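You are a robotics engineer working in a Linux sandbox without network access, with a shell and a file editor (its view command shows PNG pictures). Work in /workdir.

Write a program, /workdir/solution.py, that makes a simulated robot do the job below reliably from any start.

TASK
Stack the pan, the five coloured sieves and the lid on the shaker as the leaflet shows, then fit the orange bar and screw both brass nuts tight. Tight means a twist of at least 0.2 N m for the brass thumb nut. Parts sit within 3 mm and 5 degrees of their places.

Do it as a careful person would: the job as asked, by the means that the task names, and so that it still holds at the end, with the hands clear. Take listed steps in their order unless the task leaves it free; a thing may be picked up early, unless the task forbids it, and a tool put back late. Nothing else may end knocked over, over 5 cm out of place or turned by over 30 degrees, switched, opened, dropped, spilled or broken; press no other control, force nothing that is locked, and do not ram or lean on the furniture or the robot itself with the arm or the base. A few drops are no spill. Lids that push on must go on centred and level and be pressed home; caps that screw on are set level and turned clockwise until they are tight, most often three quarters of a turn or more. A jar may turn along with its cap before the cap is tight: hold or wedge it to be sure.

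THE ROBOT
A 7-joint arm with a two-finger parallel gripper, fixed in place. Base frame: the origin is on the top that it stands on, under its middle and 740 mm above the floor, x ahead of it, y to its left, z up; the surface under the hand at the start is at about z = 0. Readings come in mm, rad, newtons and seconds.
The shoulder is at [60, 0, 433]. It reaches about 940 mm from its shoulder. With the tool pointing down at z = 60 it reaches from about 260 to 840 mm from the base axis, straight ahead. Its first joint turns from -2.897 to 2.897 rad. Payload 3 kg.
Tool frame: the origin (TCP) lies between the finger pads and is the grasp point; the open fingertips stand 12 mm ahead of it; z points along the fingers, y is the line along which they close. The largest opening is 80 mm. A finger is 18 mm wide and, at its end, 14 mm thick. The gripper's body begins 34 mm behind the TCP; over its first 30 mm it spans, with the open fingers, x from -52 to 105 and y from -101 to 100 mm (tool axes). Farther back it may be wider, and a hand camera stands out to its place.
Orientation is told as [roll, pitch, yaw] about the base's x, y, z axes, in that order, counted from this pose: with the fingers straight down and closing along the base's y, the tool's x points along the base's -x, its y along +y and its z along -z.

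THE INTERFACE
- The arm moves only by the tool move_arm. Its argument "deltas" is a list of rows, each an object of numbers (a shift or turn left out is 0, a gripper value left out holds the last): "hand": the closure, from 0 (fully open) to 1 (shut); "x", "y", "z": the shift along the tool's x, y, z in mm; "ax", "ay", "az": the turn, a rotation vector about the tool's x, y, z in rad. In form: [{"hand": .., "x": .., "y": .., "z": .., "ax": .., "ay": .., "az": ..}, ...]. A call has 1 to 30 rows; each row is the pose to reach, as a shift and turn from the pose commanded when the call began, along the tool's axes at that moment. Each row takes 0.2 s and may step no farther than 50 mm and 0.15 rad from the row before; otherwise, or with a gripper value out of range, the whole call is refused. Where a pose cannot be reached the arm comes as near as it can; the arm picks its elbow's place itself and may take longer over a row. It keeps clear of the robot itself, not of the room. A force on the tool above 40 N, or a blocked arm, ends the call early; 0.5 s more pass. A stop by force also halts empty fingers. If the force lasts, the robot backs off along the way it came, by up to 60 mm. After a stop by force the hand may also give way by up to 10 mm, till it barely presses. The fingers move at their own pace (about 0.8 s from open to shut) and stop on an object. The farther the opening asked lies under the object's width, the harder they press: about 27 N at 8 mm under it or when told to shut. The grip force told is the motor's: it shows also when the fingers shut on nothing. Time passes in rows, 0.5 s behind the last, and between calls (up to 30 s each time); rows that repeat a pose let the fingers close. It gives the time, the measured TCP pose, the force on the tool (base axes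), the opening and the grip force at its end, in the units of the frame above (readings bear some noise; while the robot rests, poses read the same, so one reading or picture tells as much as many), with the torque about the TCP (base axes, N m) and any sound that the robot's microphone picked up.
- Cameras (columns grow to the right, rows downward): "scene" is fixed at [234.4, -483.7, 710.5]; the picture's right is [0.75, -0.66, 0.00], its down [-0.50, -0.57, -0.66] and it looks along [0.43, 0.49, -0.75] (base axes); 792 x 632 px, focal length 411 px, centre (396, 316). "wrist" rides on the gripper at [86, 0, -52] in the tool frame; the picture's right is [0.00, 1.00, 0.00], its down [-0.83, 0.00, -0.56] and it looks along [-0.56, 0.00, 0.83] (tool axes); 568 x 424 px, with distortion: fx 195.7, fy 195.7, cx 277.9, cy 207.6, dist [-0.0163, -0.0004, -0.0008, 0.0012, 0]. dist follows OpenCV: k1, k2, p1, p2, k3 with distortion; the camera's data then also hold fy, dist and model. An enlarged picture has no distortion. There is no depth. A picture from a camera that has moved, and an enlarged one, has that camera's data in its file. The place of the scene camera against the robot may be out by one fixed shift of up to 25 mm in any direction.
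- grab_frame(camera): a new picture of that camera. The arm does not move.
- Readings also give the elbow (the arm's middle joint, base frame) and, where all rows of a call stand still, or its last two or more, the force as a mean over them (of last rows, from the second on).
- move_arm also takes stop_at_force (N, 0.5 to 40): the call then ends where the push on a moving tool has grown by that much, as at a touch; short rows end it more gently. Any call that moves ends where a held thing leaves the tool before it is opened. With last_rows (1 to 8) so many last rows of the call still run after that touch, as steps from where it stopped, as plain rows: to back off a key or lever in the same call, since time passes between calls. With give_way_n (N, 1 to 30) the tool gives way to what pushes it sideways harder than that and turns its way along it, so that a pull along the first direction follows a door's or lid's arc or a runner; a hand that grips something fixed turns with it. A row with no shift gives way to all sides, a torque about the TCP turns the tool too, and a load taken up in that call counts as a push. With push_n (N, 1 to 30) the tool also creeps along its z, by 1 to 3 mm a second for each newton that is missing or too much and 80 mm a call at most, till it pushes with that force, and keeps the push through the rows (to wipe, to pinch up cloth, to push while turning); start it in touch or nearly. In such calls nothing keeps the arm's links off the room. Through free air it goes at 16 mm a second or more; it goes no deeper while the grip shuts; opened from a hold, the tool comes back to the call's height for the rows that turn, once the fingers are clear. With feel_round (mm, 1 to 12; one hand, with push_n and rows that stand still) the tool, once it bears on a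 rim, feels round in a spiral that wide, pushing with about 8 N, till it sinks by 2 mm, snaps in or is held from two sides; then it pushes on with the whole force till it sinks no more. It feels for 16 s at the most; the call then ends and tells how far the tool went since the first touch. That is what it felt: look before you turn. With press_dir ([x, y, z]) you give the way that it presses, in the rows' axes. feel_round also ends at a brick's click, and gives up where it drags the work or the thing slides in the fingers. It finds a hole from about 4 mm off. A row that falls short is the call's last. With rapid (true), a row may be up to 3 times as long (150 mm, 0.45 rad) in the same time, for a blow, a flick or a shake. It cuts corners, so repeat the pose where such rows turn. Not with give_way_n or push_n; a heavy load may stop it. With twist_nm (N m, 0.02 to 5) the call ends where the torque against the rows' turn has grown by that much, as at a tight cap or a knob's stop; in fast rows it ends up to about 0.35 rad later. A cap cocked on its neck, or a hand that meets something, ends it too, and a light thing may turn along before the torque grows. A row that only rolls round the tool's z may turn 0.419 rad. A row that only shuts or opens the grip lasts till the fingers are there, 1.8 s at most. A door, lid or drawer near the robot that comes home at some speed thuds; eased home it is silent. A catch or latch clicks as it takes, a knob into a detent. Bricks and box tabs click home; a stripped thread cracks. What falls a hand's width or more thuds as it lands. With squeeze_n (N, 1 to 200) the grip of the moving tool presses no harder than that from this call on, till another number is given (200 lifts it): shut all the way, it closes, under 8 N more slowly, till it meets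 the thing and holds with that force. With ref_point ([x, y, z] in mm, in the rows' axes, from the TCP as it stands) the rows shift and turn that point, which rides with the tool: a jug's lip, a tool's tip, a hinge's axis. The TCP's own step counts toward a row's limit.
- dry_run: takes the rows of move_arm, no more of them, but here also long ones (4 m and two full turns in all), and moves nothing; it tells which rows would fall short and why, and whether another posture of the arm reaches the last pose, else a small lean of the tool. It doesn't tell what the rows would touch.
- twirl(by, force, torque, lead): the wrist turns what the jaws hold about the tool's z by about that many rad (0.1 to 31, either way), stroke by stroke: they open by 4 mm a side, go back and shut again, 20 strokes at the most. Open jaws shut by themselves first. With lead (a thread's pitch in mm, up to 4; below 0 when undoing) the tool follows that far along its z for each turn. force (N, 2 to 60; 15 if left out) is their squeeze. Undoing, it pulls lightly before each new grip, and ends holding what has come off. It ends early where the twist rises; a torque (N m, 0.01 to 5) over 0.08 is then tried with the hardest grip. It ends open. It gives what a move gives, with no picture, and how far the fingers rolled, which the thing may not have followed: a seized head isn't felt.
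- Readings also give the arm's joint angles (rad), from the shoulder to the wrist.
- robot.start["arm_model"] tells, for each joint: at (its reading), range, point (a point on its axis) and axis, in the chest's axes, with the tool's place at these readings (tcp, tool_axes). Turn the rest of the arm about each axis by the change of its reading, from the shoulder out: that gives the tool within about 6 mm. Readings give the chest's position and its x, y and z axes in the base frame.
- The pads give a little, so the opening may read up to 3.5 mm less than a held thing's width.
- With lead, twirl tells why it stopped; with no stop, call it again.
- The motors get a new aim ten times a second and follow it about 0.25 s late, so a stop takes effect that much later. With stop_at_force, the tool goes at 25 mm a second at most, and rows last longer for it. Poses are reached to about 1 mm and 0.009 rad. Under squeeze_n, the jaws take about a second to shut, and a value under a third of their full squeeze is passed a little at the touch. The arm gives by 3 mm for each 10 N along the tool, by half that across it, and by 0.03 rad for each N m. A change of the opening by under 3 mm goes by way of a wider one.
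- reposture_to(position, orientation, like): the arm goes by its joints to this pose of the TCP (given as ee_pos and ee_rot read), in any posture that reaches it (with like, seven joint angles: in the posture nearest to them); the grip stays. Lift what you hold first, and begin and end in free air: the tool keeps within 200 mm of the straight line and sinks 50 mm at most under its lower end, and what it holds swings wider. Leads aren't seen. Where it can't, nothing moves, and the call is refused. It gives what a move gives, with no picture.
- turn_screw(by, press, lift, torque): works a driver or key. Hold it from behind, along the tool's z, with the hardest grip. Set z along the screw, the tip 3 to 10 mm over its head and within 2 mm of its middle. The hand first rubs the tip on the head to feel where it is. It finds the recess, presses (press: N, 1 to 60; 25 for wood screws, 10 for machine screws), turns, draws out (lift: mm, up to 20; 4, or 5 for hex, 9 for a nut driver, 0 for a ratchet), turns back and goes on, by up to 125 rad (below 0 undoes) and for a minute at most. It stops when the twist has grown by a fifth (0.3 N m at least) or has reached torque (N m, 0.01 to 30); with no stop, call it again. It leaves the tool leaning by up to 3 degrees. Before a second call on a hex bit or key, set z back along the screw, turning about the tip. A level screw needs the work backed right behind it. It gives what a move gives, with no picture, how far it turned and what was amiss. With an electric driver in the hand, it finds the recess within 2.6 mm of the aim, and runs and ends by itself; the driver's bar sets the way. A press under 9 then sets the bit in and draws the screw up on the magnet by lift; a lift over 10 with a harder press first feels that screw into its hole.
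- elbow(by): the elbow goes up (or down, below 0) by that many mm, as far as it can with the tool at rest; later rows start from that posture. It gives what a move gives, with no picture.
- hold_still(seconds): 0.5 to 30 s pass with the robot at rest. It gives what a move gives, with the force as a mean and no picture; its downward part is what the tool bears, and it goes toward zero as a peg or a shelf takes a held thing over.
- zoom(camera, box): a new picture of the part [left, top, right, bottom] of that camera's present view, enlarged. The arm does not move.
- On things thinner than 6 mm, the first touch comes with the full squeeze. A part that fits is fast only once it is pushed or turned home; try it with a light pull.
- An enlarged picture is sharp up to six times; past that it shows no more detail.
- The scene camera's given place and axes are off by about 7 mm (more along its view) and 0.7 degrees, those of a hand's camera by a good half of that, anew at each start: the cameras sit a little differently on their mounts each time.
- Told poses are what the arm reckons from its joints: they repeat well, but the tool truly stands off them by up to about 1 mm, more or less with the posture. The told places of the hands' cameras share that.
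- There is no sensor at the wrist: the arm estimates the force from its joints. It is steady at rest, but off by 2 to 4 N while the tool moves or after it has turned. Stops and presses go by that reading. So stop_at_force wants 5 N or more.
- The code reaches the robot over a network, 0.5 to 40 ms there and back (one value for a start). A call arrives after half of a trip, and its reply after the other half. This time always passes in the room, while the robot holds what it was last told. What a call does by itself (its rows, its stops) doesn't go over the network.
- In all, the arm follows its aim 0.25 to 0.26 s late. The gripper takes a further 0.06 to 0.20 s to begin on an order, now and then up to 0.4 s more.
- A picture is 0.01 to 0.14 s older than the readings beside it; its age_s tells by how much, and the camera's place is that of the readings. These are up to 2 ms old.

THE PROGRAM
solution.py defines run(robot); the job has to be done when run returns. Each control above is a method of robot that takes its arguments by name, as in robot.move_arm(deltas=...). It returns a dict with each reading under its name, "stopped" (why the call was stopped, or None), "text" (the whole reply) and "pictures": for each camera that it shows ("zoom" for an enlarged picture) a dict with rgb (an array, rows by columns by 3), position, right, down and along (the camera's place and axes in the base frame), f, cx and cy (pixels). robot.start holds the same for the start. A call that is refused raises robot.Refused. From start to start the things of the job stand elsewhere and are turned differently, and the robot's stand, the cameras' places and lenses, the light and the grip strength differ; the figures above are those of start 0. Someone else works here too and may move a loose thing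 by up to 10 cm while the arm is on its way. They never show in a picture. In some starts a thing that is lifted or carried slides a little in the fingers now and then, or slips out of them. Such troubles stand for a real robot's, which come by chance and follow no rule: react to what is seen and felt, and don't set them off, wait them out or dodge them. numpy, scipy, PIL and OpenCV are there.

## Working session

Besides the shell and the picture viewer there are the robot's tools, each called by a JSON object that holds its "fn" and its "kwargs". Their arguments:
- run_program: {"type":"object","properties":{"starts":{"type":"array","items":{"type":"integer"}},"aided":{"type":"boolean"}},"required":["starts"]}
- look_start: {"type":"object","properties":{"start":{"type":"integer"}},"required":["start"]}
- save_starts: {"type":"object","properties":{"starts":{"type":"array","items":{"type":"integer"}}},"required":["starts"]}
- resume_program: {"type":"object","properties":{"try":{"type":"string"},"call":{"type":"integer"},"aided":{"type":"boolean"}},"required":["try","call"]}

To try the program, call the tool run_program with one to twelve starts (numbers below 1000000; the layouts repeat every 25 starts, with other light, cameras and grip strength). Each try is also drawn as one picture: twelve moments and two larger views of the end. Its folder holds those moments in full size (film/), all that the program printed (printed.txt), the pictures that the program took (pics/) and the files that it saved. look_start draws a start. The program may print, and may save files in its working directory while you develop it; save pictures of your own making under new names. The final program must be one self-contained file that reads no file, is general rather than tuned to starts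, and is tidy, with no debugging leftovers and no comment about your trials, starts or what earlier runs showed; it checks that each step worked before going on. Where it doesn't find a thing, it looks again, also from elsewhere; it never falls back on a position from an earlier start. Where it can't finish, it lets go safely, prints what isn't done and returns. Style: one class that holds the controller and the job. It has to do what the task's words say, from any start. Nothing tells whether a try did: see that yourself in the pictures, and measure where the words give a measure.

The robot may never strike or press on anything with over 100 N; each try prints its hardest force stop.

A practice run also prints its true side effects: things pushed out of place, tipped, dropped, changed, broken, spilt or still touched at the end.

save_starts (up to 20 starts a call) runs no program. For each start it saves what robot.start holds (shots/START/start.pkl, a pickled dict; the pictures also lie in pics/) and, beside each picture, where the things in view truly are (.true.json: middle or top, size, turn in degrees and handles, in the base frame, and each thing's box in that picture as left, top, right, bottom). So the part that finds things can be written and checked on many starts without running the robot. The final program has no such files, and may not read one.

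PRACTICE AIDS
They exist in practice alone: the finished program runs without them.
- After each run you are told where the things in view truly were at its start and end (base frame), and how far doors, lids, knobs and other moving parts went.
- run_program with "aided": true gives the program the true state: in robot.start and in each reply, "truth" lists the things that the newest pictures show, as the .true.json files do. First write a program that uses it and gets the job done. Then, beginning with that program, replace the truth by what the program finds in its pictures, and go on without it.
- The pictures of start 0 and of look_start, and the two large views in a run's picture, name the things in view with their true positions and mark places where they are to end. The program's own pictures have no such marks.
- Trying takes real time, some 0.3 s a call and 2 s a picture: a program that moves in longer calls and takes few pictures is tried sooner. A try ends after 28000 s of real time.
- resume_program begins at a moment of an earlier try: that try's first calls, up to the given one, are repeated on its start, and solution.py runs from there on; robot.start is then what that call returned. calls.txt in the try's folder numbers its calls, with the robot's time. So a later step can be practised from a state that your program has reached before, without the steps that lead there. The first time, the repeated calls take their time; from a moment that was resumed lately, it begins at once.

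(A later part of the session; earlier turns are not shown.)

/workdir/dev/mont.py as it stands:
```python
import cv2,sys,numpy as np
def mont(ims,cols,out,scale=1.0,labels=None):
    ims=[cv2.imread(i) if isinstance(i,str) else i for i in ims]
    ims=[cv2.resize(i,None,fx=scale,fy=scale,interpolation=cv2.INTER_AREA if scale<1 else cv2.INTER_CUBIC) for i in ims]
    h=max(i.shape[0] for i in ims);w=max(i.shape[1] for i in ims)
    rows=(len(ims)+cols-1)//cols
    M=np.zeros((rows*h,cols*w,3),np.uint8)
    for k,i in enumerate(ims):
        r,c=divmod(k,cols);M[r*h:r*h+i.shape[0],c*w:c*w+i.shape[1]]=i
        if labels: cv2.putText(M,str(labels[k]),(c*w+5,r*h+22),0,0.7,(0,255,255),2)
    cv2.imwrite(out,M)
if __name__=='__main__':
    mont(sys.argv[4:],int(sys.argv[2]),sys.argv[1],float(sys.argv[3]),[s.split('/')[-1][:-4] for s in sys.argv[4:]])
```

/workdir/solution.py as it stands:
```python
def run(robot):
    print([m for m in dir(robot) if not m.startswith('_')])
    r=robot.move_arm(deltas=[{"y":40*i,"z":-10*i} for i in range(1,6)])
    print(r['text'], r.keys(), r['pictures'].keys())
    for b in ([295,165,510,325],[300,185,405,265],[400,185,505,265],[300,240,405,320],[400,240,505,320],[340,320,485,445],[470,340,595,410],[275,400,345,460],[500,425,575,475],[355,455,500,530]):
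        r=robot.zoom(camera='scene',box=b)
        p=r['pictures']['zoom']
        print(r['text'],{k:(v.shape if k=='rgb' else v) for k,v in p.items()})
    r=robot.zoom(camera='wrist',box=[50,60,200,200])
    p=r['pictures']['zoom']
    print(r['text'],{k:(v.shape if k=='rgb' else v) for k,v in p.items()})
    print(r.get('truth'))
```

View /workdir/runs/003_start0/film.png

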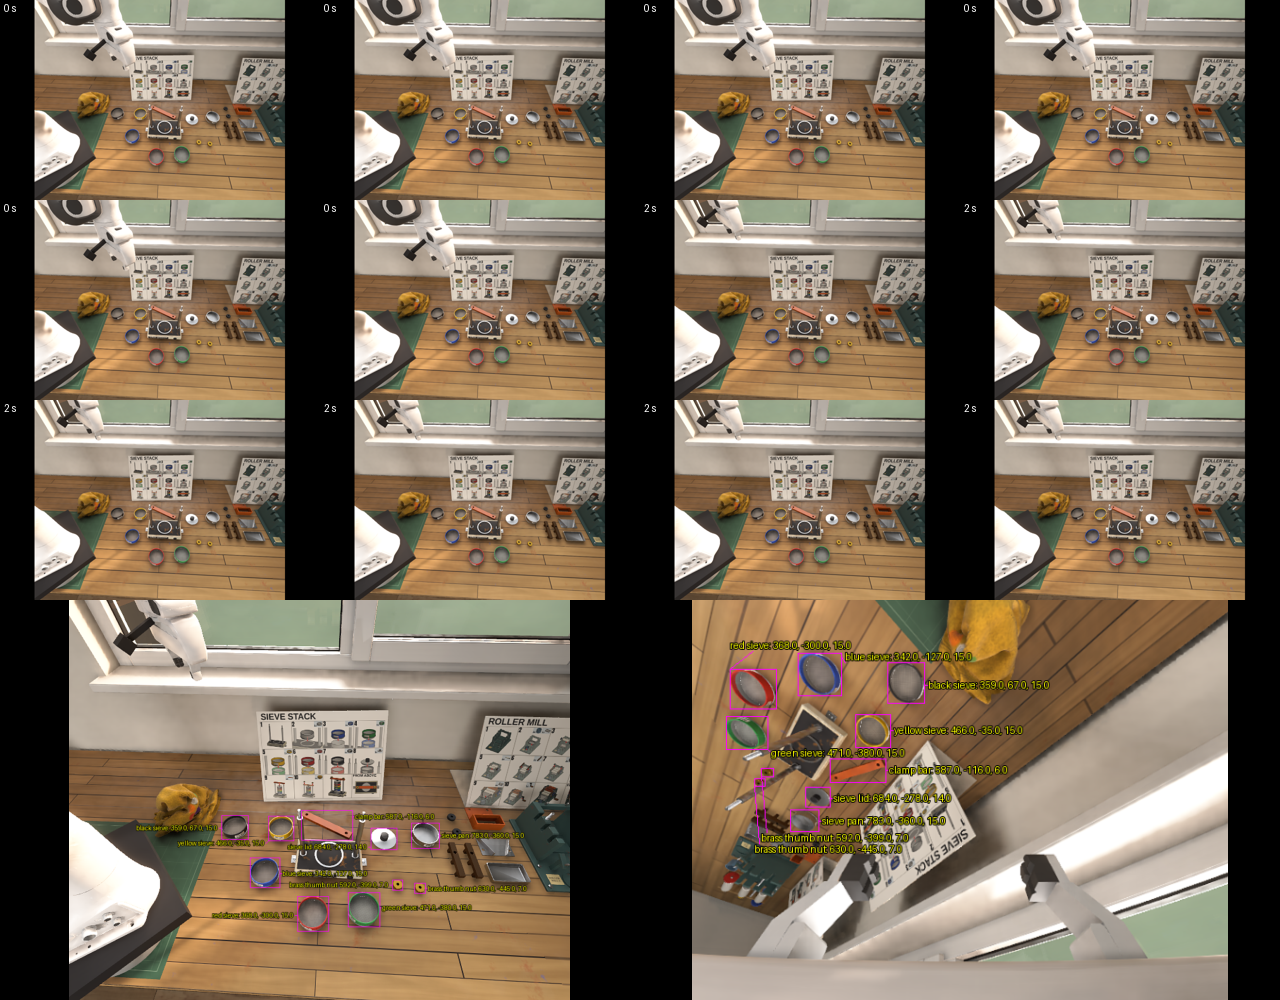

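```bash
cd /workdir; P=runs/003_start0/pics; python3 dev/mont.py dev/a.png 2 1 $P/00{3,4,5,6}_zoom.png;  python3 dev/mont.py dev/b.png 3 0.8 $P/00{7,8,9}_zoom.png $P/01{0,1,2}_zoom.png
```

```text
(no output)
```

View /workdir/dev/a.png

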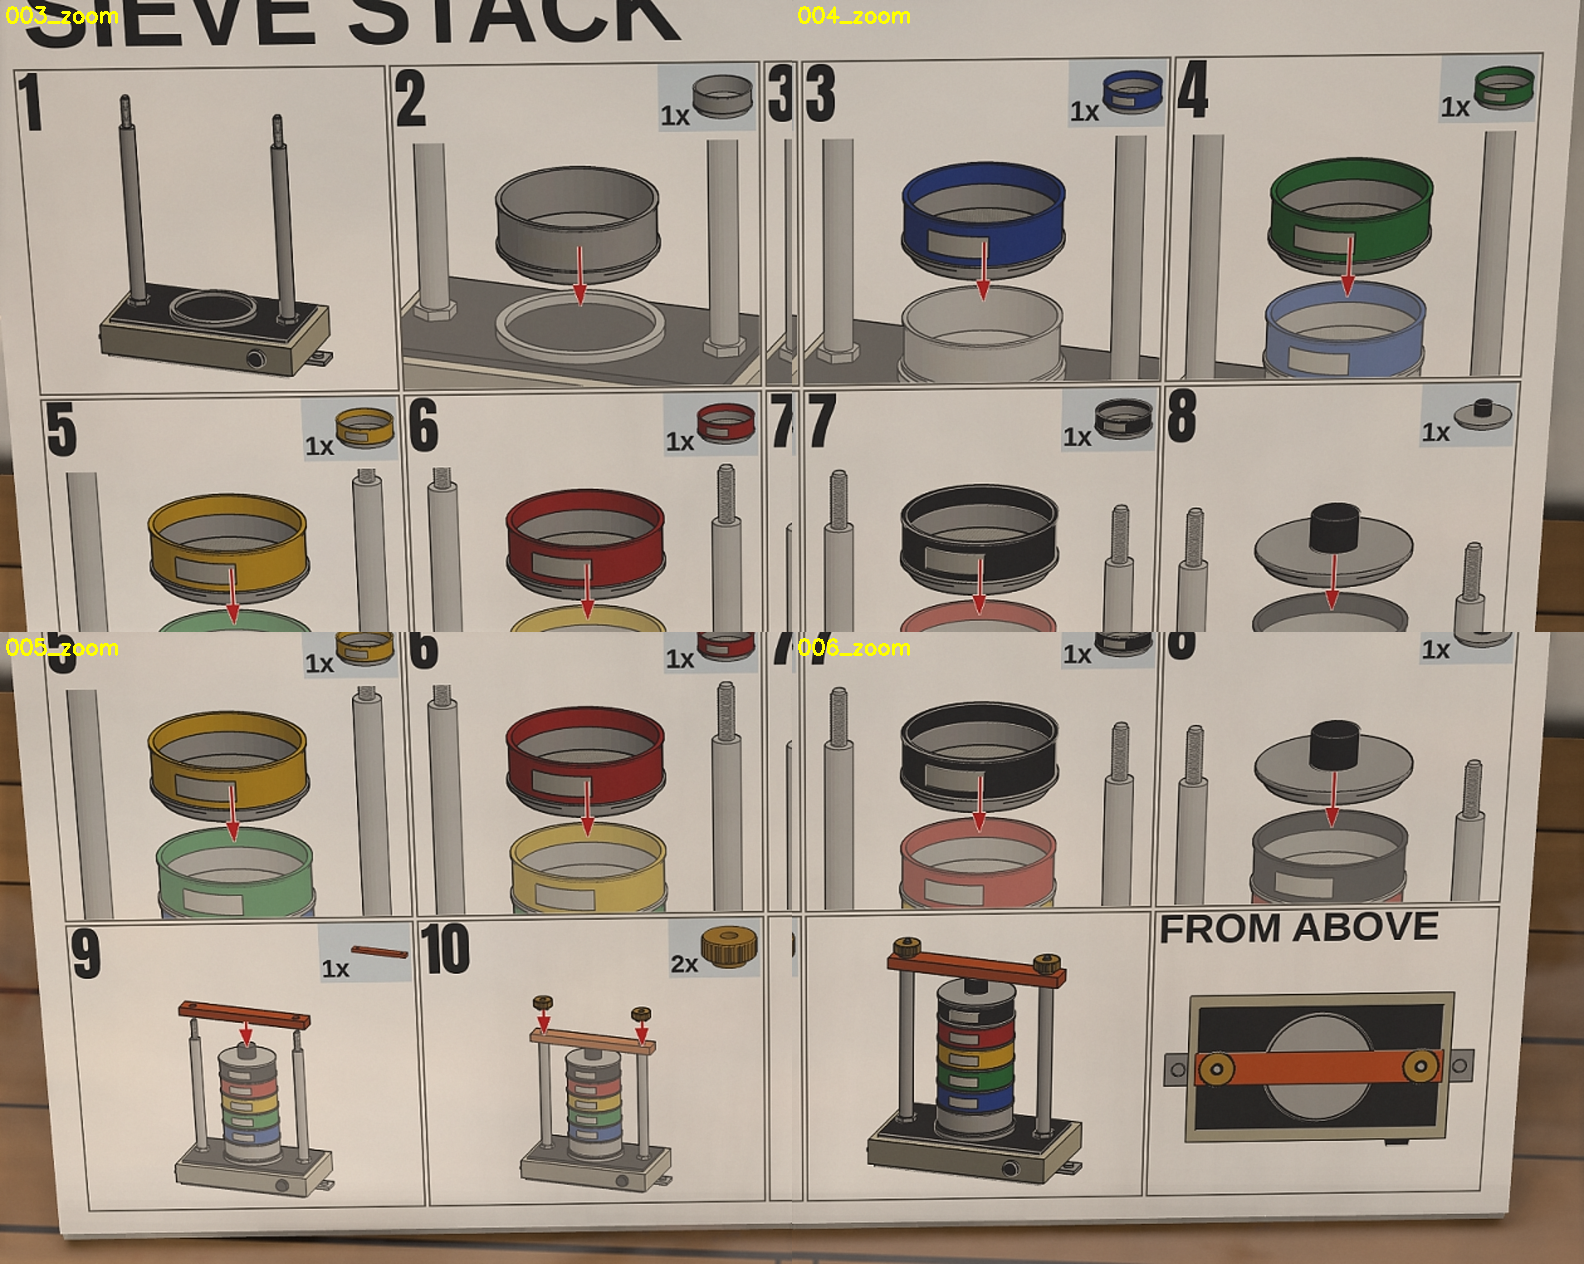

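View /workdir/dev/b.png

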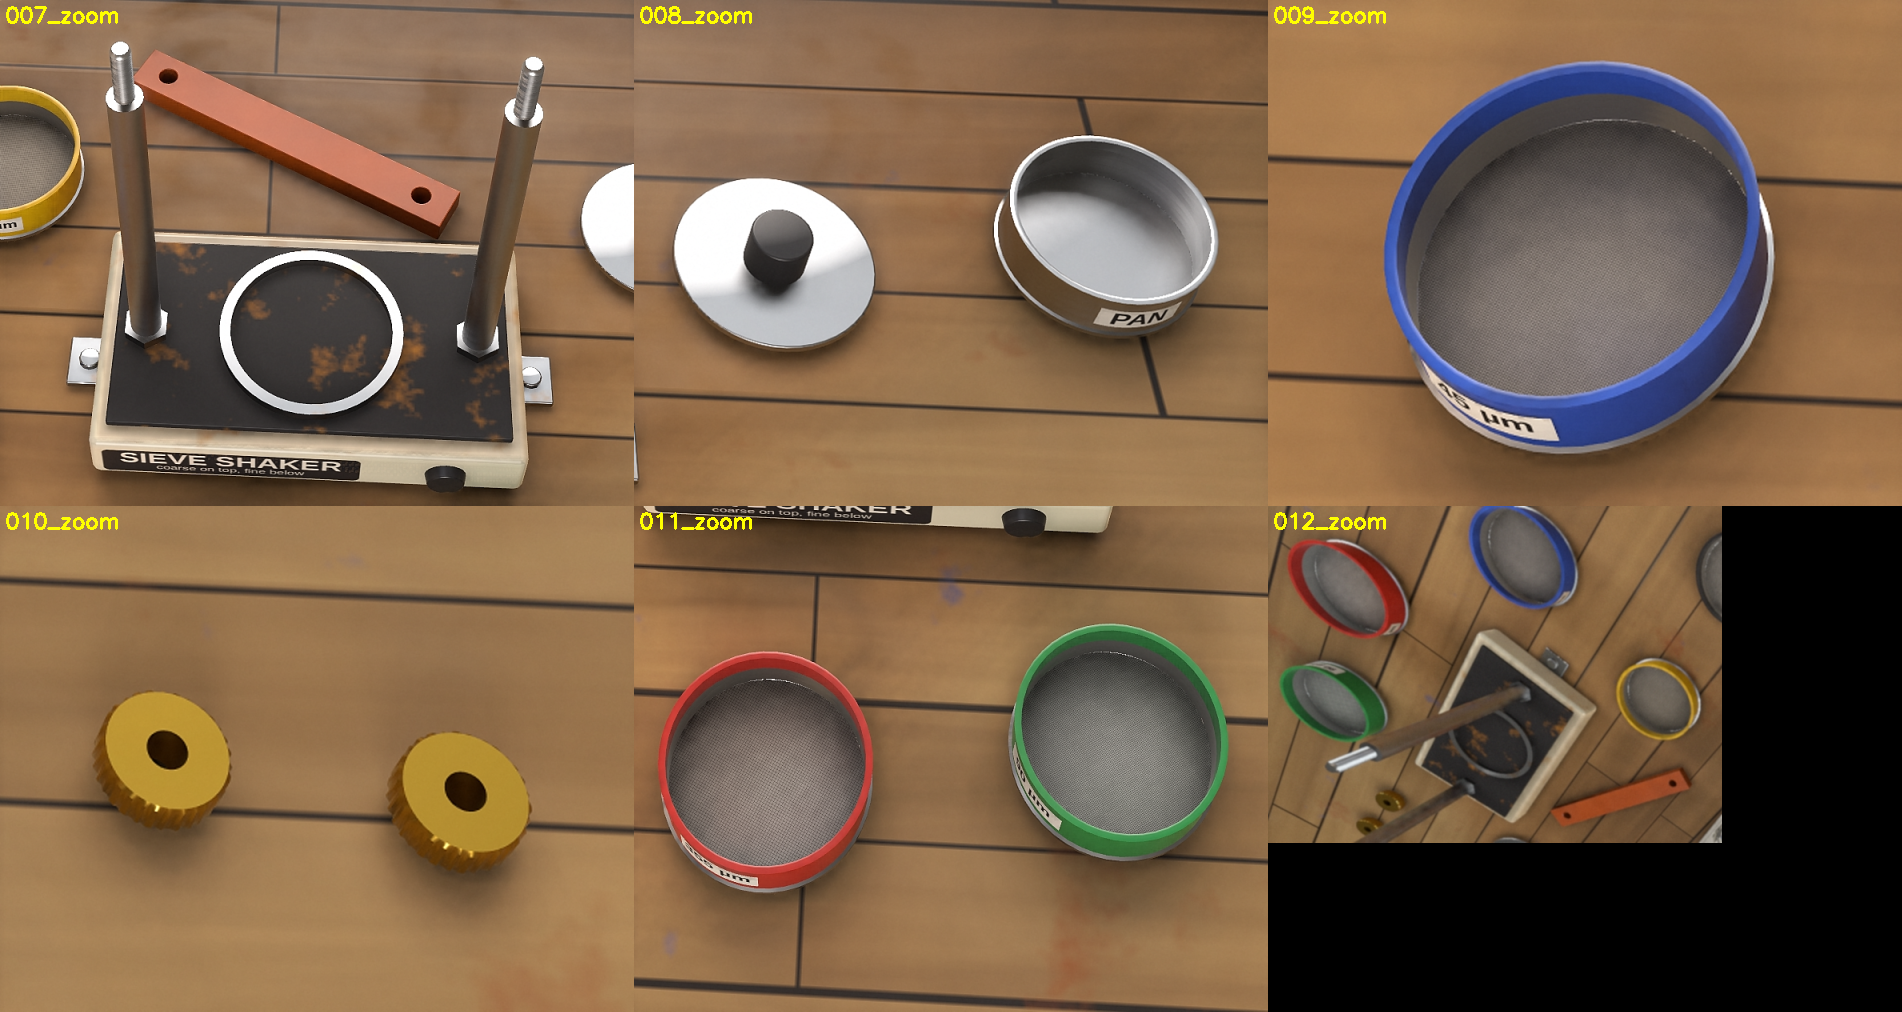

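```bash
cd /workdir; python3 -c "
import json
for i in range(25,40):
    a={x['name']+str(k):x for k,x in enumerate(json.load(open(f'shots/{i}/pics/000_scene.true.json'))['things'])}
    b={x['name']+str(k):x for k,x in enumerate(json.load(open(f'shots/{i-25}/pics/000_scene.true.json'))['things'])}
    print(i,[a[k]['centre']==b[k]['centre'] and a[k]['yaw']==b[k]['yaw'] for k in a if k in b].count(False),end='; ')
"
cat > dev/lib0.py <<'E'
import numpy as np, cv2, pickle
from scipy.spatial.transform import Rotation as Rot
DOWN=np.diag([-1.,1.,-1.])
def rz(a): return Rot.from_euler('z',a).as_matrix()
def ry(a): return Rot.from_euler('y',a).as_matrix()
def rx(a): return Rot.from_euler('x',a).as_matrix()
def ori(yaw,tilt=0.): return rz(np.radians(yaw))@DOWN@ry(np.radians(tilt))
np.set_printoptions(precision=2,suppress=True,linewidth=200)
class B:
    def __init__(s,robot):
        s.r=robot; s.take(robot.start); s.cp=s.p.copy(); s.cR=s.R.copy(); s.log=[]
    def take(s,r):
        s.last=r
        if 'ee_pos' in r:
            s.p=np.array(r['ee_pos'],float); s.R=Rot.from_euler('xyz',r['ee_rot']).as_matrix()@DOWN
            s.q=np.array(r['joint angles']); s.F=np.array(r['force']); s.w=r['gripper_width']; s.T=np.array(r['ft_torque'])
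        return r
    def go(s,p=None,R=None,hand=None,step=40,rstep=.12,hold=0,**kw):
        p=s.cp if p is None else np.array(p,float); R=s.cR if R is None else R
        while True:
            d=s.cR.T@(p-s.cp); w=Rot.from_matrix(s.cR.T@R).as_rotvec()
            n=max(1,int(np.ceil(max(np.linalg.norm(d)/step,np.linalg.norm(w)/rstep))))
            m=min(n,30-hold)
            rows=[]
            for i in list(range(1,m+1))+[m]*hold:
                row=dict(zip(('x','y','z','ax','ay','az'),map(float,np.r_[d,w]*i/n)))
                if hand is not None: row['hand']=hand
                rows.append(row)
            r=s.take(s.r.move_arm(deltas=rows,**kw))
            if r['stopped']:
                print('STOP',r['stopped']); s.sync(); return r
            s.cp=s.cp+s.cR@d*m/n; s.cR=s.cR@Rot.from_rotvec(w*m/n).as_matrix()
            if m==n: return r
    def sync(s): s.cp=s.p.copy(); s.cR=s.R.copy()
    def err(s): return s.p-s.cp, Rot.from_matrix(s.R@s.cR.T).as_rotvec()*1000
    def say(s,t=''): print(t,'p',s.p,'err',*s.err(),'q',s.q,'F',s.F,'T',s.T,'w',s.w)
    def keep(s,pic,cam,tag):
        d=dict(pic); d.update(cam=cam,tag=tag,p=s.p.copy(),R=s.R.copy(),q=s.q.copy(),w=s.w,truth=s.last.get('truth')); s.log.append(d); return d
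    def grab(s,cam,tag=''):
        return s.keep(s.take(s.r.grab_frame(camera=cam))['pictures'][cam],cam,tag)
    def zoom(s,cam,box,tag=''):
        return s.keep(s.take(s.r.zoom(camera=cam,box=[int(round(b)) for b in box]))['pictures']['zoom'],cam,tag)
    def zoom_at(s,cam,P,size,tag=''):
        P=np.array(P,float)
        if cam=='wrist':
            C=s.p+s.R@[86,0,-53]; A=np.array([[0,1,0],[-.8268,0,-.5626],[-.5626,0,.8268]])@s.R.T; f,cx,cy,W,H=195.7,277.9,207.6,568,424
        else:
            if not hasattr(s,'sc'): s.sc=s.grab('scene')
            c=s.sc; C=c['position']; A=np.array([c['right'],c['down'],c['along']]); f,cx,cy,W,H=c['f'],c['cx'],c['cy'],792,632
        v=A@(P-C); u=cx+f*v[0]/v[2]; w=cy+f*v[1]/v[2]; h=min(H/2,f*size/2/v[2]); b=h*W/H
        u=np.clip(u,b,W-b); w=np.clip(w,h,H-h)
        return s.zoom(cam,[u-b,w-h,u+b,w+h],tag)
    def save(s): pickle.dump(s.log,open('log.pkl','wb'))
E
cat > dev/e1.py <<'E'
def run(robot):
    b=B(robot); S=np.array([488,-228,36.])
    b.grab('scene'); print(b.last['text'])
    for yaw,z in ((0,340),(-90,320),(0,420),(60,340),(130,320),(170,400)):
        R=ori(yaw); p=np.r_[S[:2],z]-R@[40,0,0]
        b.go(p,R); b.say(f'yaw{yaw}')
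        b.go(); b.say('   again')
        b.grab('wrist'); b.zoom_at('wrist',S,130,'ring')
        for P in ([342,-127,30],[471,-380,30],[368,-300,30]): b.zoom_at('wrist',P,120,'sv')
        b.grab('scene'); b.zoom_at('scene',b.p+[0,0,90],330,'hand')
    print(robot.dry_run(deltas=[{'x':600,'z':300}]))
    print(robot.dry_run(deltas=[{'x':60,'z':30}]))
    b.save()
E
cat dev/lib0.py dev/e1.py > solution.py
```

```text
25 0; 26 0; 27 0; 28 0; 29 0; 30 0; 31 2; 32 0; 33 0; 34 0; 35 0; 36 0; 37 0; 38 0; 39 1; 
```

{"fn": "run_program", "kwargs": {"starts": [0]}}

```text
start 0: the program ran to its end; ended at 21 s after 58 calls; force stops 0; side effects: none; picture: runs/004_start0/film.png
truly, at the start (base frame, mm): sieve pan middle [783.0, -360.0, 15.0], turned -37.0 degrees; blue sieve middle [342.0, -127.0, 15.0], turned -66.0 degrees; green sieve middle [471.0, -380.0, 15.0], turned 76.0 degrees; yellow sieve middle [466.0, -35.0, 15.0], turned -47.0 degrees; red sieve middle [368.0, -300.0, 15.0], turned -70.0 degrees; black sieve middle [359.0, 67.0, 15.0], turned -6.0 degrees; sieve lid middle [684.0, -278.0, 14.0], turned -150.0 degrees; clamp bar middle [587.0, -116.0, 6.0], turned -73.0 degrees; brass thumb nut middle [592.0, -399.0, 7.0], turned -113.0 degrees; brass thumb nut middle [630.0, -445.0, 7.0], turned -101.0 degrees; sieve leaflet middle [715.0, 40.0, 133.0], turned -41.0 degrees
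truly, at the end (base frame, mm): sieve pan middle [783.0, -360.0, 15.0], turned -37.0 degrees; blue sieve middle [342.0, -127.0, 15.0], turned -66.0 degrees; green sieve middle [471.0, -380.0, 15.0], turned 76.0 degrees; yellow sieve middle [466.0, -35.0, 15.0], turned -47.0 degrees; red sieve middle [368.0, -300.0, 15.0], turned -70.0 degrees; black sieve middle [359.0, 67.0, 15.0], turned -6.0 degrees; sieve lid middle [684.0, -278.0, 14.0], turned -150.0 degrees; clamp bar middle [587.0, -116.0, 6.0], turned -73.0 degrees; brass thumb nut middle [592.0, -399.0, 7.0], turned -113.0 degrees; brass thumb nut middle [630.0, -445.0, 7.0], turned -101.0 degrees
taken
yaw0 p [ 528.  -228.1  339.5] err [ 0.  -0.1 -0.5] [ 4.  2. -0.] q [-0.16  0.04 -0.29  2.27  0.02  0.83 -0.47] F [-0.8 -0.2  1.1] T [0.12 0.14 0.02] w 79.9
   again p [ 527.9 -227.5  339.8] err [-0.1  0.5 -0.2] [0. 0. 0.] q [-0.16  0.04 -0.29  2.28  0.02  0.83 -0.46] F [-1.  -0.6  0.9] T [ 0.14 -0.04  0.06] w 79.9
yaw-90 p [ 488.2 -268.   320.1] err [0.2 0.  0.1] [-2.   0.  -2.2] q [-0.19  0.03 -0.37  2.35  0.01  0.76  1.  ] F [-1.9 -3.4  2.1] T [ 0.37 -0.07  0.26] w 79.9
   again p [ 488.1 -268.   320.1] err [0.1 0.  0.1] [-2.   0.  -0.2] q [-0.19  0.03 -0.37  2.35  0.01  0.76  1.  ] F [-1.4 -3.2  1.8] T [ 0.32 -0.15  0.22] w 79.9
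yaw0 p [ 528.3 -228.2  419.8] err [ 0.3 -0.2 -0.2] [-2.  0.  0.] q [-0.12 -0.07 -0.32  2.18 -0.03  1.03 -0.43] F [-1.  -1.6 -1.7] T [0.27 0.02 0.03] w 79.9
   again p [ 528.4 -228.2  419.7] err [ 0.4 -0.2 -0.3] [-2.  0.  0.] q [-0.13 -0.07 -0.32  2.18 -0.03  1.03 -0.43] F [-1.2 -1.8  0. ] T [ 0.23 -0.02 -0.03] w 79.9
yaw60 p [ 507.9 -193.6  340. ] err [-0.1  -0.24  0.  ] [ 2.73  0.73 -0.2 ] q [-0.07 -0.06 -0.33  2.39 -0.02  0.81 -1.44] F [0.1 1.6 1.2] T [0.07 0.05 0.16] w 79.9
   again p [ 507.8 -193.4  339.8] err [-0.2  -0.04 -0.2 ] [ 2.73  0.73 -3.2 ] q [-0.07 -0.06 -0.33  2.39 -0.02  0.81 -1.44] F [ 0.5  0.4 -0.1] T [0.21 0.08 0.19] w 79.9
yaw130 p [ 461.9 -196.8  319.9] err [-0.39  0.56 -0.1 ] [ 2.57 -3.06  2.07] q [-0.04 -0.14 -0.42  2.54 -0.08  0.73 -2.67] F [ 1.   2.  -2.6] T [0.09 0.17 0.12] w 79.9
   again p [ 462.  -196.9  319.8] err [-0.29  0.46 -0.2 ] [ 1.28 -1.53 -1.93] q [-0.04 -0.14 -0.42  2.54 -0.08  0.73 -2.66] F [ 1.4  2.5 -2.2] T [0.02 0.24 0.06] w 79.9
yaw170 p [ 448.3 -221.   399.7] err [-0.31  0.05 -0.3 ] [ 0.99 -0.17  4.94] q [-0.   -0.3  -0.5   2.44 -0.17  0.97 -3.36] F [-0.3  2.6 -2.3] T [ 0.05  0.17 -0.01] w 79.9
   again p [ 448.4 -221.1  399.6] err [-0.21 -0.05 -0.4 ] [ 0.    0.   -0.06] q [-0.   -0.3  -0.5   2.44 -0.17  0.97 -3.35] F [ 0.4  2.7 -1.2] T [ 0.01  0.31 -0.01] w 79.9
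{'stopped': None, 'text': 'would fall short: row 1 (row 1: the arm is stretched; short by 255.0 mm and 0.0 rad; no clear posture reaches the last pose from here)', 'would fall short': 'row 1 (row 1: the arm is stretched; short by 255.0 mm and 0.0 rad; no clear posture reaches the last pose from here)', 'pictures': {}}
{'stopped': None, 'text': 'every row is in reach', 'every row is in reach': '', 'pictures': {}}
```

```bash
cd /workdir; ls runs/004_start0; cat > dev/util.py <<'E'
import pickle,cv2,numpy as np,sys,glob
from mont import mont
np.set_printoptions(precision=2,suppress=True,linewidth=200)
def load(n):
    return pickle.load(open(glob.glob(f'/workdir/runs/{n:03d}_*/**/log.pkl',recursive=True)[0],'rb'))
def bgr(d): return np.ascontiguousarray(d['rgb'][...,::-1])
E
cd dev; python3 -c "
from util import *
L=load(4)
mont([bgr(d) for d in L if d['tag']=='hand'],3,'a.png',0.7)
mont([bgr(d) for d in L if d['cam']=='wrist'][:10],5,'b.png',0.66)
"
```

```text
calls.txt
film
film.png
log.pkl
pics
printed.txt
solution.py
```

View /workdir/dev/a.png

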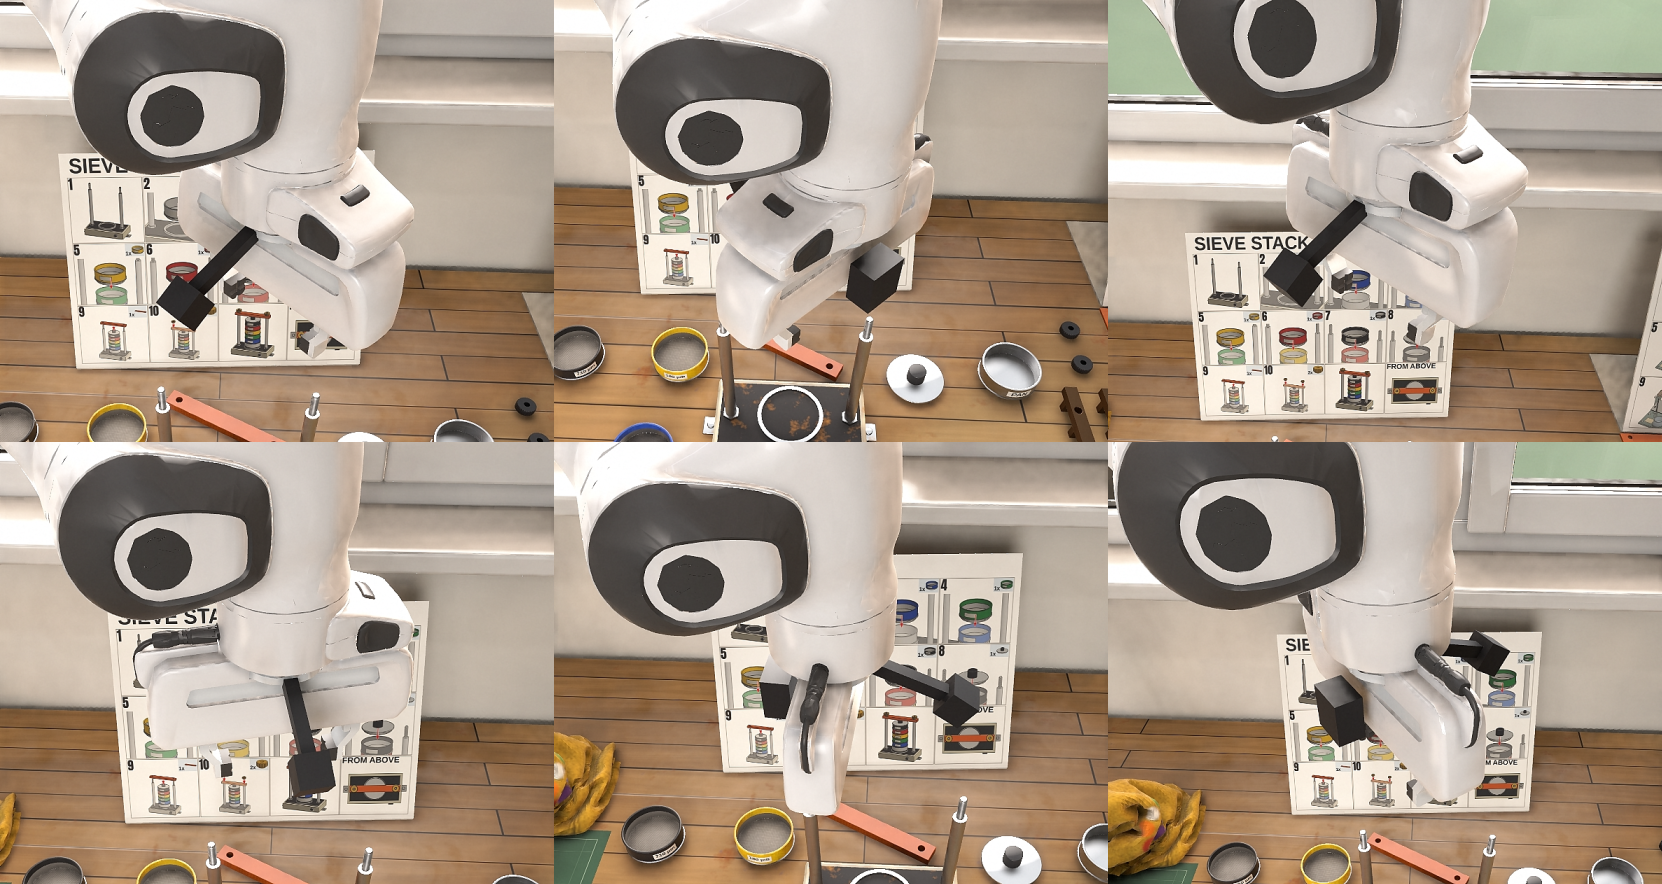

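View /workdir/dev/b.png

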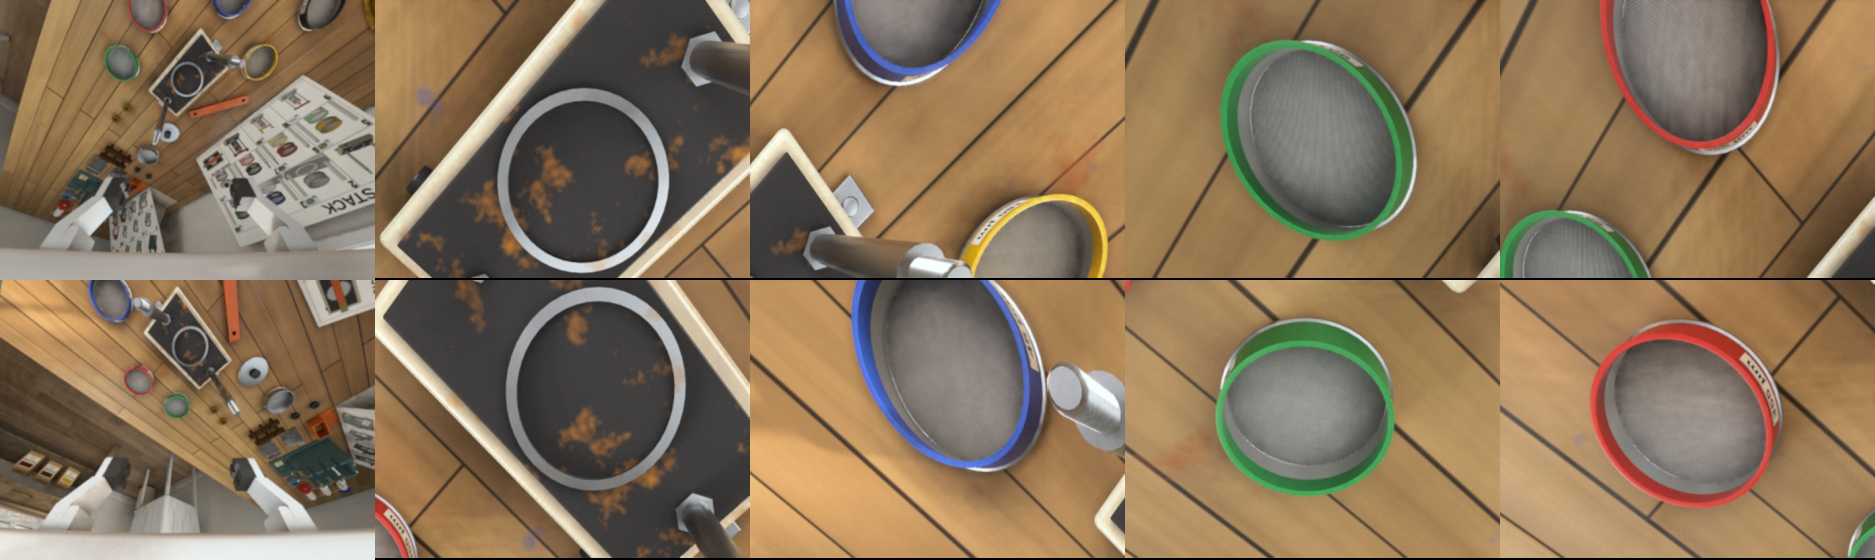

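```bash
cd /workdir/dev; cat > geo.py <<'E'
from util import *
from scipy.spatial.transform import Rotation as Rot
from scipy.optimize import least_squares
from scipy import ndimage as ndi
class V:
    def __init__(s,d,x=np.zeros(6)):
        s.d=d; s.img=d['rgb'].astype(np.float32); s.f=d['f']; s.c=np.array([d['cx'],d['cy']])-.5; s.dist=d.get('dist')
        s.A0=Rot.from_matrix(np.array([d['right'],d['down'],d['along']])).as_matrix(); s.C0=np.array(d['position']); s.set(x)
    def set(s,x):
        s.A=Rot.from_rotvec(x[3:6]/1000).as_matrix()@s.A0; s.C=s.C0+s.A0.T@x[:3]; return s
    def proj(s,P):
        v=(P-s.C)@s.A.T; n=v[...,:2]/v[...,2:]
        if s.dist is not None:
            k1,k2,p1,p2,_=s.dist; x,y=n[...,0],n[...,1]; r=x*x+y*y; g=1+k1*r+k2*r*r
            n=np.stack([x*g+2*p1*x*y+p2*(r+2*x*x),y*g+p1*(r+2*y*y)+2*p2*x*y],-1)
        return n*s.f+s.c
    def ray(s,uv):
        n=(np.asarray(uv,float)-s.c)/s.f; return np.concatenate([n,np.ones(n.shape[:-1]+(1,))],-1)@s.A
    def onz(s,uv,z):
        r=s.ray(uv); return s.C+r*((z-s.C[2])/r[...,2:])
    def samp(s,P):
        uv=s.proj(P).astype(np.float32); return cv2.remap(s.img,uv[...,0],uv[...,1],cv2.INTER_CUBIC,borderValue=(np.nan,)*3)
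    def ortho(s,c,half,res):
        g=np.arange(-half,half+res/2,res); X,Y=np.meshgrid(g,-g); return s.samp(np.stack([X+c[0],Y+c[1],0*X+c[2]],-1))
TH=np.linspace(0,2*np.pi,120,endpoint=False); U=np.c_[np.cos(TH),np.sin(TH),0*TH]
def coarse(v,c,r,rng=12):
    o=np.nan_to_num(v.ortho(c,r+rng+3,.5)); gx=cv2.Sobel(o,-1,1,0); gy=cv2.Sobel(o,-1,0,1)
    a=(gx*gx-gy*gy).sum(-1); b=(2*gx*gy).sum(-1); m=np.hypot(a,b)+3000; a/=m;b/=m
    g=np.arange(-r-2,r+2.1,.5); g-=g.mean(); X,Y=np.meshgrid(g,g); k=np.exp(-(np.hypot(X,Y)-r)**2/2/.7**2); t=2*np.arctan2(Y,X)
    S=cv2.filter2D(a,-1,k*np.cos(t))+cv2.filter2D(b,-1,k*np.sin(t)); i,j=np.unravel_index(S.argmax(),S.shape); h=(len(o)-1)/2
    return c+np.array([j-h,h-i,0])*.5
def edges(v,c,r,w,sign=0):
    d=np.arange(-w-.5,w+.5,.05); P=c+U[:,None]*(r+d)[None,:,None]; I=v.samp(P)
    G=ndi.gaussian_filter1d(I,3,axis=1,order=1); g=np.linalg.norm(G,axis=2) if sign==0 else sign*G.sum(-1)
    ok=np.isfinite(g).all(1); k=np.nan_to_num(g).argmax(1); ok&=(abs(d[k])<w)
    return v.proj(c+U*(r+d[k])[:,None])[ok]
def tri(obs):
    M=np.zeros((3,3));b=np.zeros(3)
    for v,uv in obs:
        r=v.ray(uv);r/=np.linalg.norm(r);Q=np.eye(3)-np.outer(r,r);M+=Q;b+=Q@v.C
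    return np.linalg.solve(M,b)
def u8(o): return np.ascontiguousarray(np.nan_to_num(o).clip(0,255).astype(np.uint8)[...,::-1])
E
python3 -c "
from geo import *
L=load(4); vs=[V(d) for d in L if d['tag']=='ring']
mont([u8(v.ortho([488,-228,40],70,.4)) for v in vs],6,'a.png',0.8)
for v in vs: print(v.d['R'].T@(v.C0-v.d['p']), Rot.from_matrix(v.A0@v.d['R']@np.array([[0,1,0],[-.8268,0,-.5626],[-.5626,0,.8268]]).T).as_rotvec()*1000)
E=[]
for v in vs:
    c=coarse(v,np.array([488,-228,40.]),39.5,25); E.append((edges(v,c,39.5,3,-1),edges(v,c,35,3,1))); print(c,[np.median(np.linalg.norm(v.onz(e,40)-c,axis=1)) for e in E[-1]])
def res(x):
    return np.concatenate([np.linalg.norm(v.set(x).onz(e,x[8])-x[6:9],axis=1)-r for v,ee in zip(vs,E) for e,r in zip(ee,x[9:])]+[x[:3]/4*.5,x[3:6]/7*.5])
s=least_squares(res,np.r_[np.zeros(6),c,39.5,35],loss='soft_l1',f_scale=.2); print(s.x,np.median(abs(s.fun)))
"
```

```text
[ 87.2   0.2 -53. ] [0.06 0.21 0.4 ]
[ 86.69  -0.72 -52.97] [-0.14 -0.31 -0.06]
[ 87.1    0.39 -53.2 ] [-0.53  0.17  0.26]
[ 86.16   0.84 -53.07] [-1.17  0.36  1.41]
[ 85.72   0.25 -53.  ] [-0.93  0.49  0.25]
[ 85.44  -0.35 -53.2 ] [-0.65 -0.5   1.38]
[ 503.  -218.5   40. ] [np.float64(38.87500000000001), np.float64(34.47499999999999)]
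[ 499.5 -218.    40. ] [np.float64(38.749999999999964), np.float64(34.525)]
[ 503.5 -219.    40. ] [np.float64(38.62499999999997), np.float64(34.54999999999999)]
[ 510.5 -213.5   40. ] [np.float64(39.85000000000001), np.float64(34.999999999999964)]
[ 504.5 -215.5   40. ] [np.float64(38.900000000000006), np.float64(34.35000000000001)]
[ 502.5 -215.    40. ] [np.float64(38.800000000000026), np.float64(34.574999999999974)]
[   4.59   20.64   -0.39  -22.04   12.66   -2.13  500.12 -218.98  140.96   30.23   26.64] 0.5606833567380693
```

View /workdir/dev/a.png

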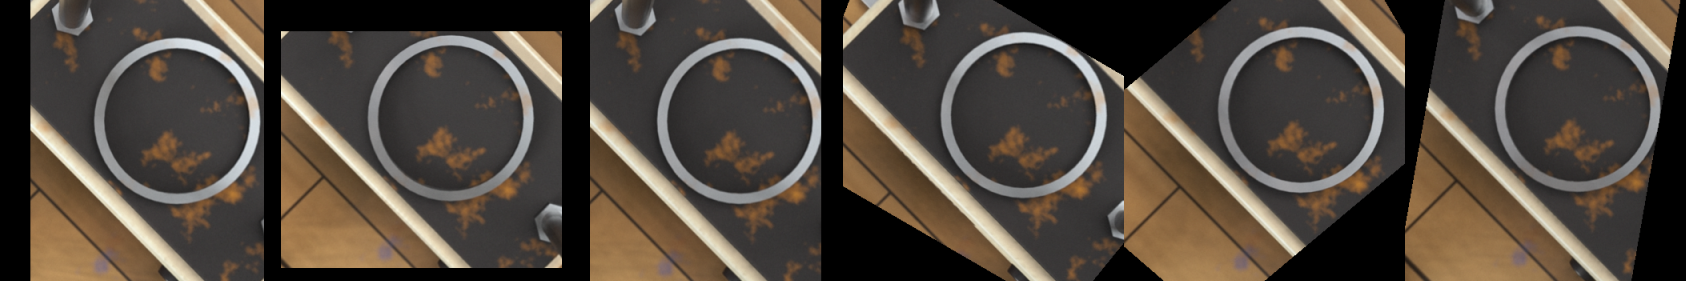

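```bash
cd /workdir/dev; cat > t1.py <<'E'
from geo import *
L=load(4)
M=Rot.from_matrix(np.array([[0,1,0],[-.8268,0,-.5626],[-.5626,0,.8268]])).as_matrix()
for mode in (0,1):
  vs=[V(d) for d in L if d['tag']=='ring']
  if mode:
    for v in vs: v.C0=v.d['p']+(v.A0.T@M)@[86.3,0,-52]; v.set(np.zeros(6))
  E=[]
  for v in vs:
    c=coarse(v,np.array([503,-217,40.]),38.8,6)
    if abs(c[0]-503)>5: c=np.array([505,-217.5,40])
    E.append((edges(v,c,38.8,2,-1),edges(v,c,34.5,2,1))); print(c,[np.std(np.linalg.norm(v.onz(e,40)-c,axis=1)).round(2) for e in E[-1]])
  def res(x):
    return np.concatenate([(np.linalg.norm(v.set(x).onz(e,x[8])-x[6:9],axis=1)-r)*350/(v.C[2]-x[8]) for v,ee in zip(vs,E) for e,r in zip(ee,x[9:])]+[x[:3]/4*.5,x[3:6]/7*.5])
  s=least_squares(res,np.r_[np.zeros(6),c,39.5,35],loss='soft_l1',f_scale=.2); print(s.x,np.median(abs(s.fun)))
  for v,ee in zip(vs,E):
    v.set(s.x)
    print(least_squares(lambda c:np.concatenate([np.linalg.norm(v.onz(e,c[2])-c,axis=1)-r for e,r in zip(ee,s.x[9:])]),s.x[6:9],loss='soft_l1',f_scale=.1).x)
E
python3 t1.py
```

```text
[ 503.75 -217.75   40.  ] [np.float64(0.99), np.float64(1.0)]
[ 505.75 -215.75   40.  ] [np.float64(1.03), np.float64(1.07)]
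[ 507.25 -221.75   40.  ] [np.float64(0.99), np.float64(1.11)]
[ 505.  -217.5   40. ] [np.float64(0.93), np.float64(1.18)]
[ 506.75 -216.25   40.  ] [np.float64(1.04), np.float64(1.1)]
[ 505.75 -215.25   40.  ] [np.float64(1.14), np.float64(1.05)]
[ -11.34  148.86 -201.13  -22.72  -38.34   -0.27  504.54 -216.85  296.9    38.01   33.46] 0.9541150317520379
[ 503.76 -216.94  295.43]
[ 504.47 -216.76  299.13]
[ 506.35 -217.48  293.15]
[ 504.99 -215.73  290.53]
[ 504.21 -214.82  292.82]
[ 504.38 -217.65  294.56]
[ 504.25 -218.25   40.  ] [np.float64(0.93), np.float64(1.05)]
[ 500.75 -216.75   40.  ] [np.float64(1.09), np.float64(1.02)]
[ 504.75 -219.75   40.  ] [np.float64(1.02), np.float64(1.0)]
[ 505.  -217.5   40. ] [np.float64(1.0), np.float64(1.15)]
[ 505.75 -216.25   40.  ] [np.float64(0.98), np.float64(1.07)]
[ 502.25 -213.25   40.  ] [np.float64(1.1), np.float64(1.04)]
[   4.62    8.78    2.21  -21.84   62.47 -107.25  504.12 -218.73   46.38   38.1    33.64] 0.7015834365212602
[ 504.92 -218.     45.63]
[ 503.74 -218.81   46.74]
[ 503.89 -218.72   45.87]
[ 504.51 -218.32   44.2 ]
[ 504.68 -219.42   45.16]
[ 503.94 -218.49   46.35]
```

```bash
cd /workdir/dev; sed -i 's/38.8,6)/41.5,10)/; s/38.8,2,-1/41.5,2,-1/; s/34.5,2,1/36.5,2,1/; /abs(c\[0\]-503)/d; s/c,39.5,35\]/c,41.5,36.5]/' t1.py; python3 t1.py
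```

```text
[ 506.5 -218.5   40. ] [np.float64(0.17), np.float64(0.18)]
[ 502.5 -217.    40. ] [np.float64(0.15), np.float64(0.14)]
[ 506.5 -218.5   40. ] [np.float64(0.23), np.float64(0.21)]
[ 508.  -215.5   40. ] [np.float64(0.15), np.float64(0.1)]
[ 506.5 -212.5   40. ] [np.float64(0.21), np.float64(0.23)]
[ 504.  -212.5   40. ] [np.float64(0.17), np.float64(0.18)]
[   1.22    2.02   -3.63   -2.36   -4.92    0.98  505.03 -215.45   45.6    41.21   36.15] 0.05763802925735306
[ 504.77 -215.66   45.81]
[ 505.11 -215.48   45.82]
[ 505.08 -215.38   45.66]
[ 505.02 -215.31   45.47]
[ 505.05 -215.43   45.55]
[ 505.05 -215.38   45.35]
[ 507.  -218.5   40. ] [np.float64(0.09), np.float64(0.06)]
[ 503.5 -217.    40. ] [np.float64(0.2), np.float64(0.2)]
[ 507.5 -218.5   40. ] [np.float64(0.19), np.float64(0.2)]
[ 509. -216.   40.] [np.float64(0.19), np.float64(0.22)]
[ 507. -213.   40.] [np.float64(0.16), np.float64(0.17)]
[ 505. -213.   40.] [np.float64(0.18), np.float64(0.16)]
[  -1.67   -1.39    0.64   -1.3   -38.13   49.3   504.98 -214.81   39.59   41.18   36.12] 0.055970075657780484
[ 504.86 -214.87   39.82]
[ 504.99 -214.82   39.77]
[ 505.11 -214.77   39.55]
[ 504.96 -214.84   39.5 ]
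[ 504.92 -214.77   39.52]
[ 505.05 -214.76   39.18]
```

```bash
cd /workdir; cat > dev/e2.py <<'E'
def run(robot):
    b=B(robot); S=np.array([505,-215.3,41.]); u=np.array([np.cos(-.77),np.sin(-.77),0])
    for yaw,z,ox,oy,tilt in ((0,320,40,0,0),(-44,310,-60,0,0),(-90,320,0,100,0),(46,310,-60,0,-25),(46,330,100,0,25),(46,300,0,0,0),(136,320,-20,-90,0),(170,330,0,0,0)):
        R=ori(yaw,tilt); p=np.r_[S[:2],z]-ori(yaw)@[ox,oy,0]
        b.go(p,R,hold=2); b.say(f'yaw{yaw}')
        b.zoom_at('wrist',S,130,'ring'); b.zoom_at('wrist',S,260,'base')
        for s in (-1,1): b.zoom_at('wrist',S+s*75*u+[0,0,195],70,f'rod{s}')
    for name,P in (('red',[368,-300,30]),('nut',[592,-399,14]),('lid',[684,-278,10]),('bar',[587,-116,12])):
      for yaw,ox in ((0,30),(130,0)):
        R=ori(yaw); p=np.r_[P[:2],300 if name in('bar','lid') else 300]-R@[ox,0,0]
        b.go(p,R,hold=2); b.zoom_at('wrist',P,{'bar':200,'nut':60}.get(name,120),name)
    b.save()
E
cat dev/lib0.py dev/e2.py > solution.py
```

```text
(no output)
```

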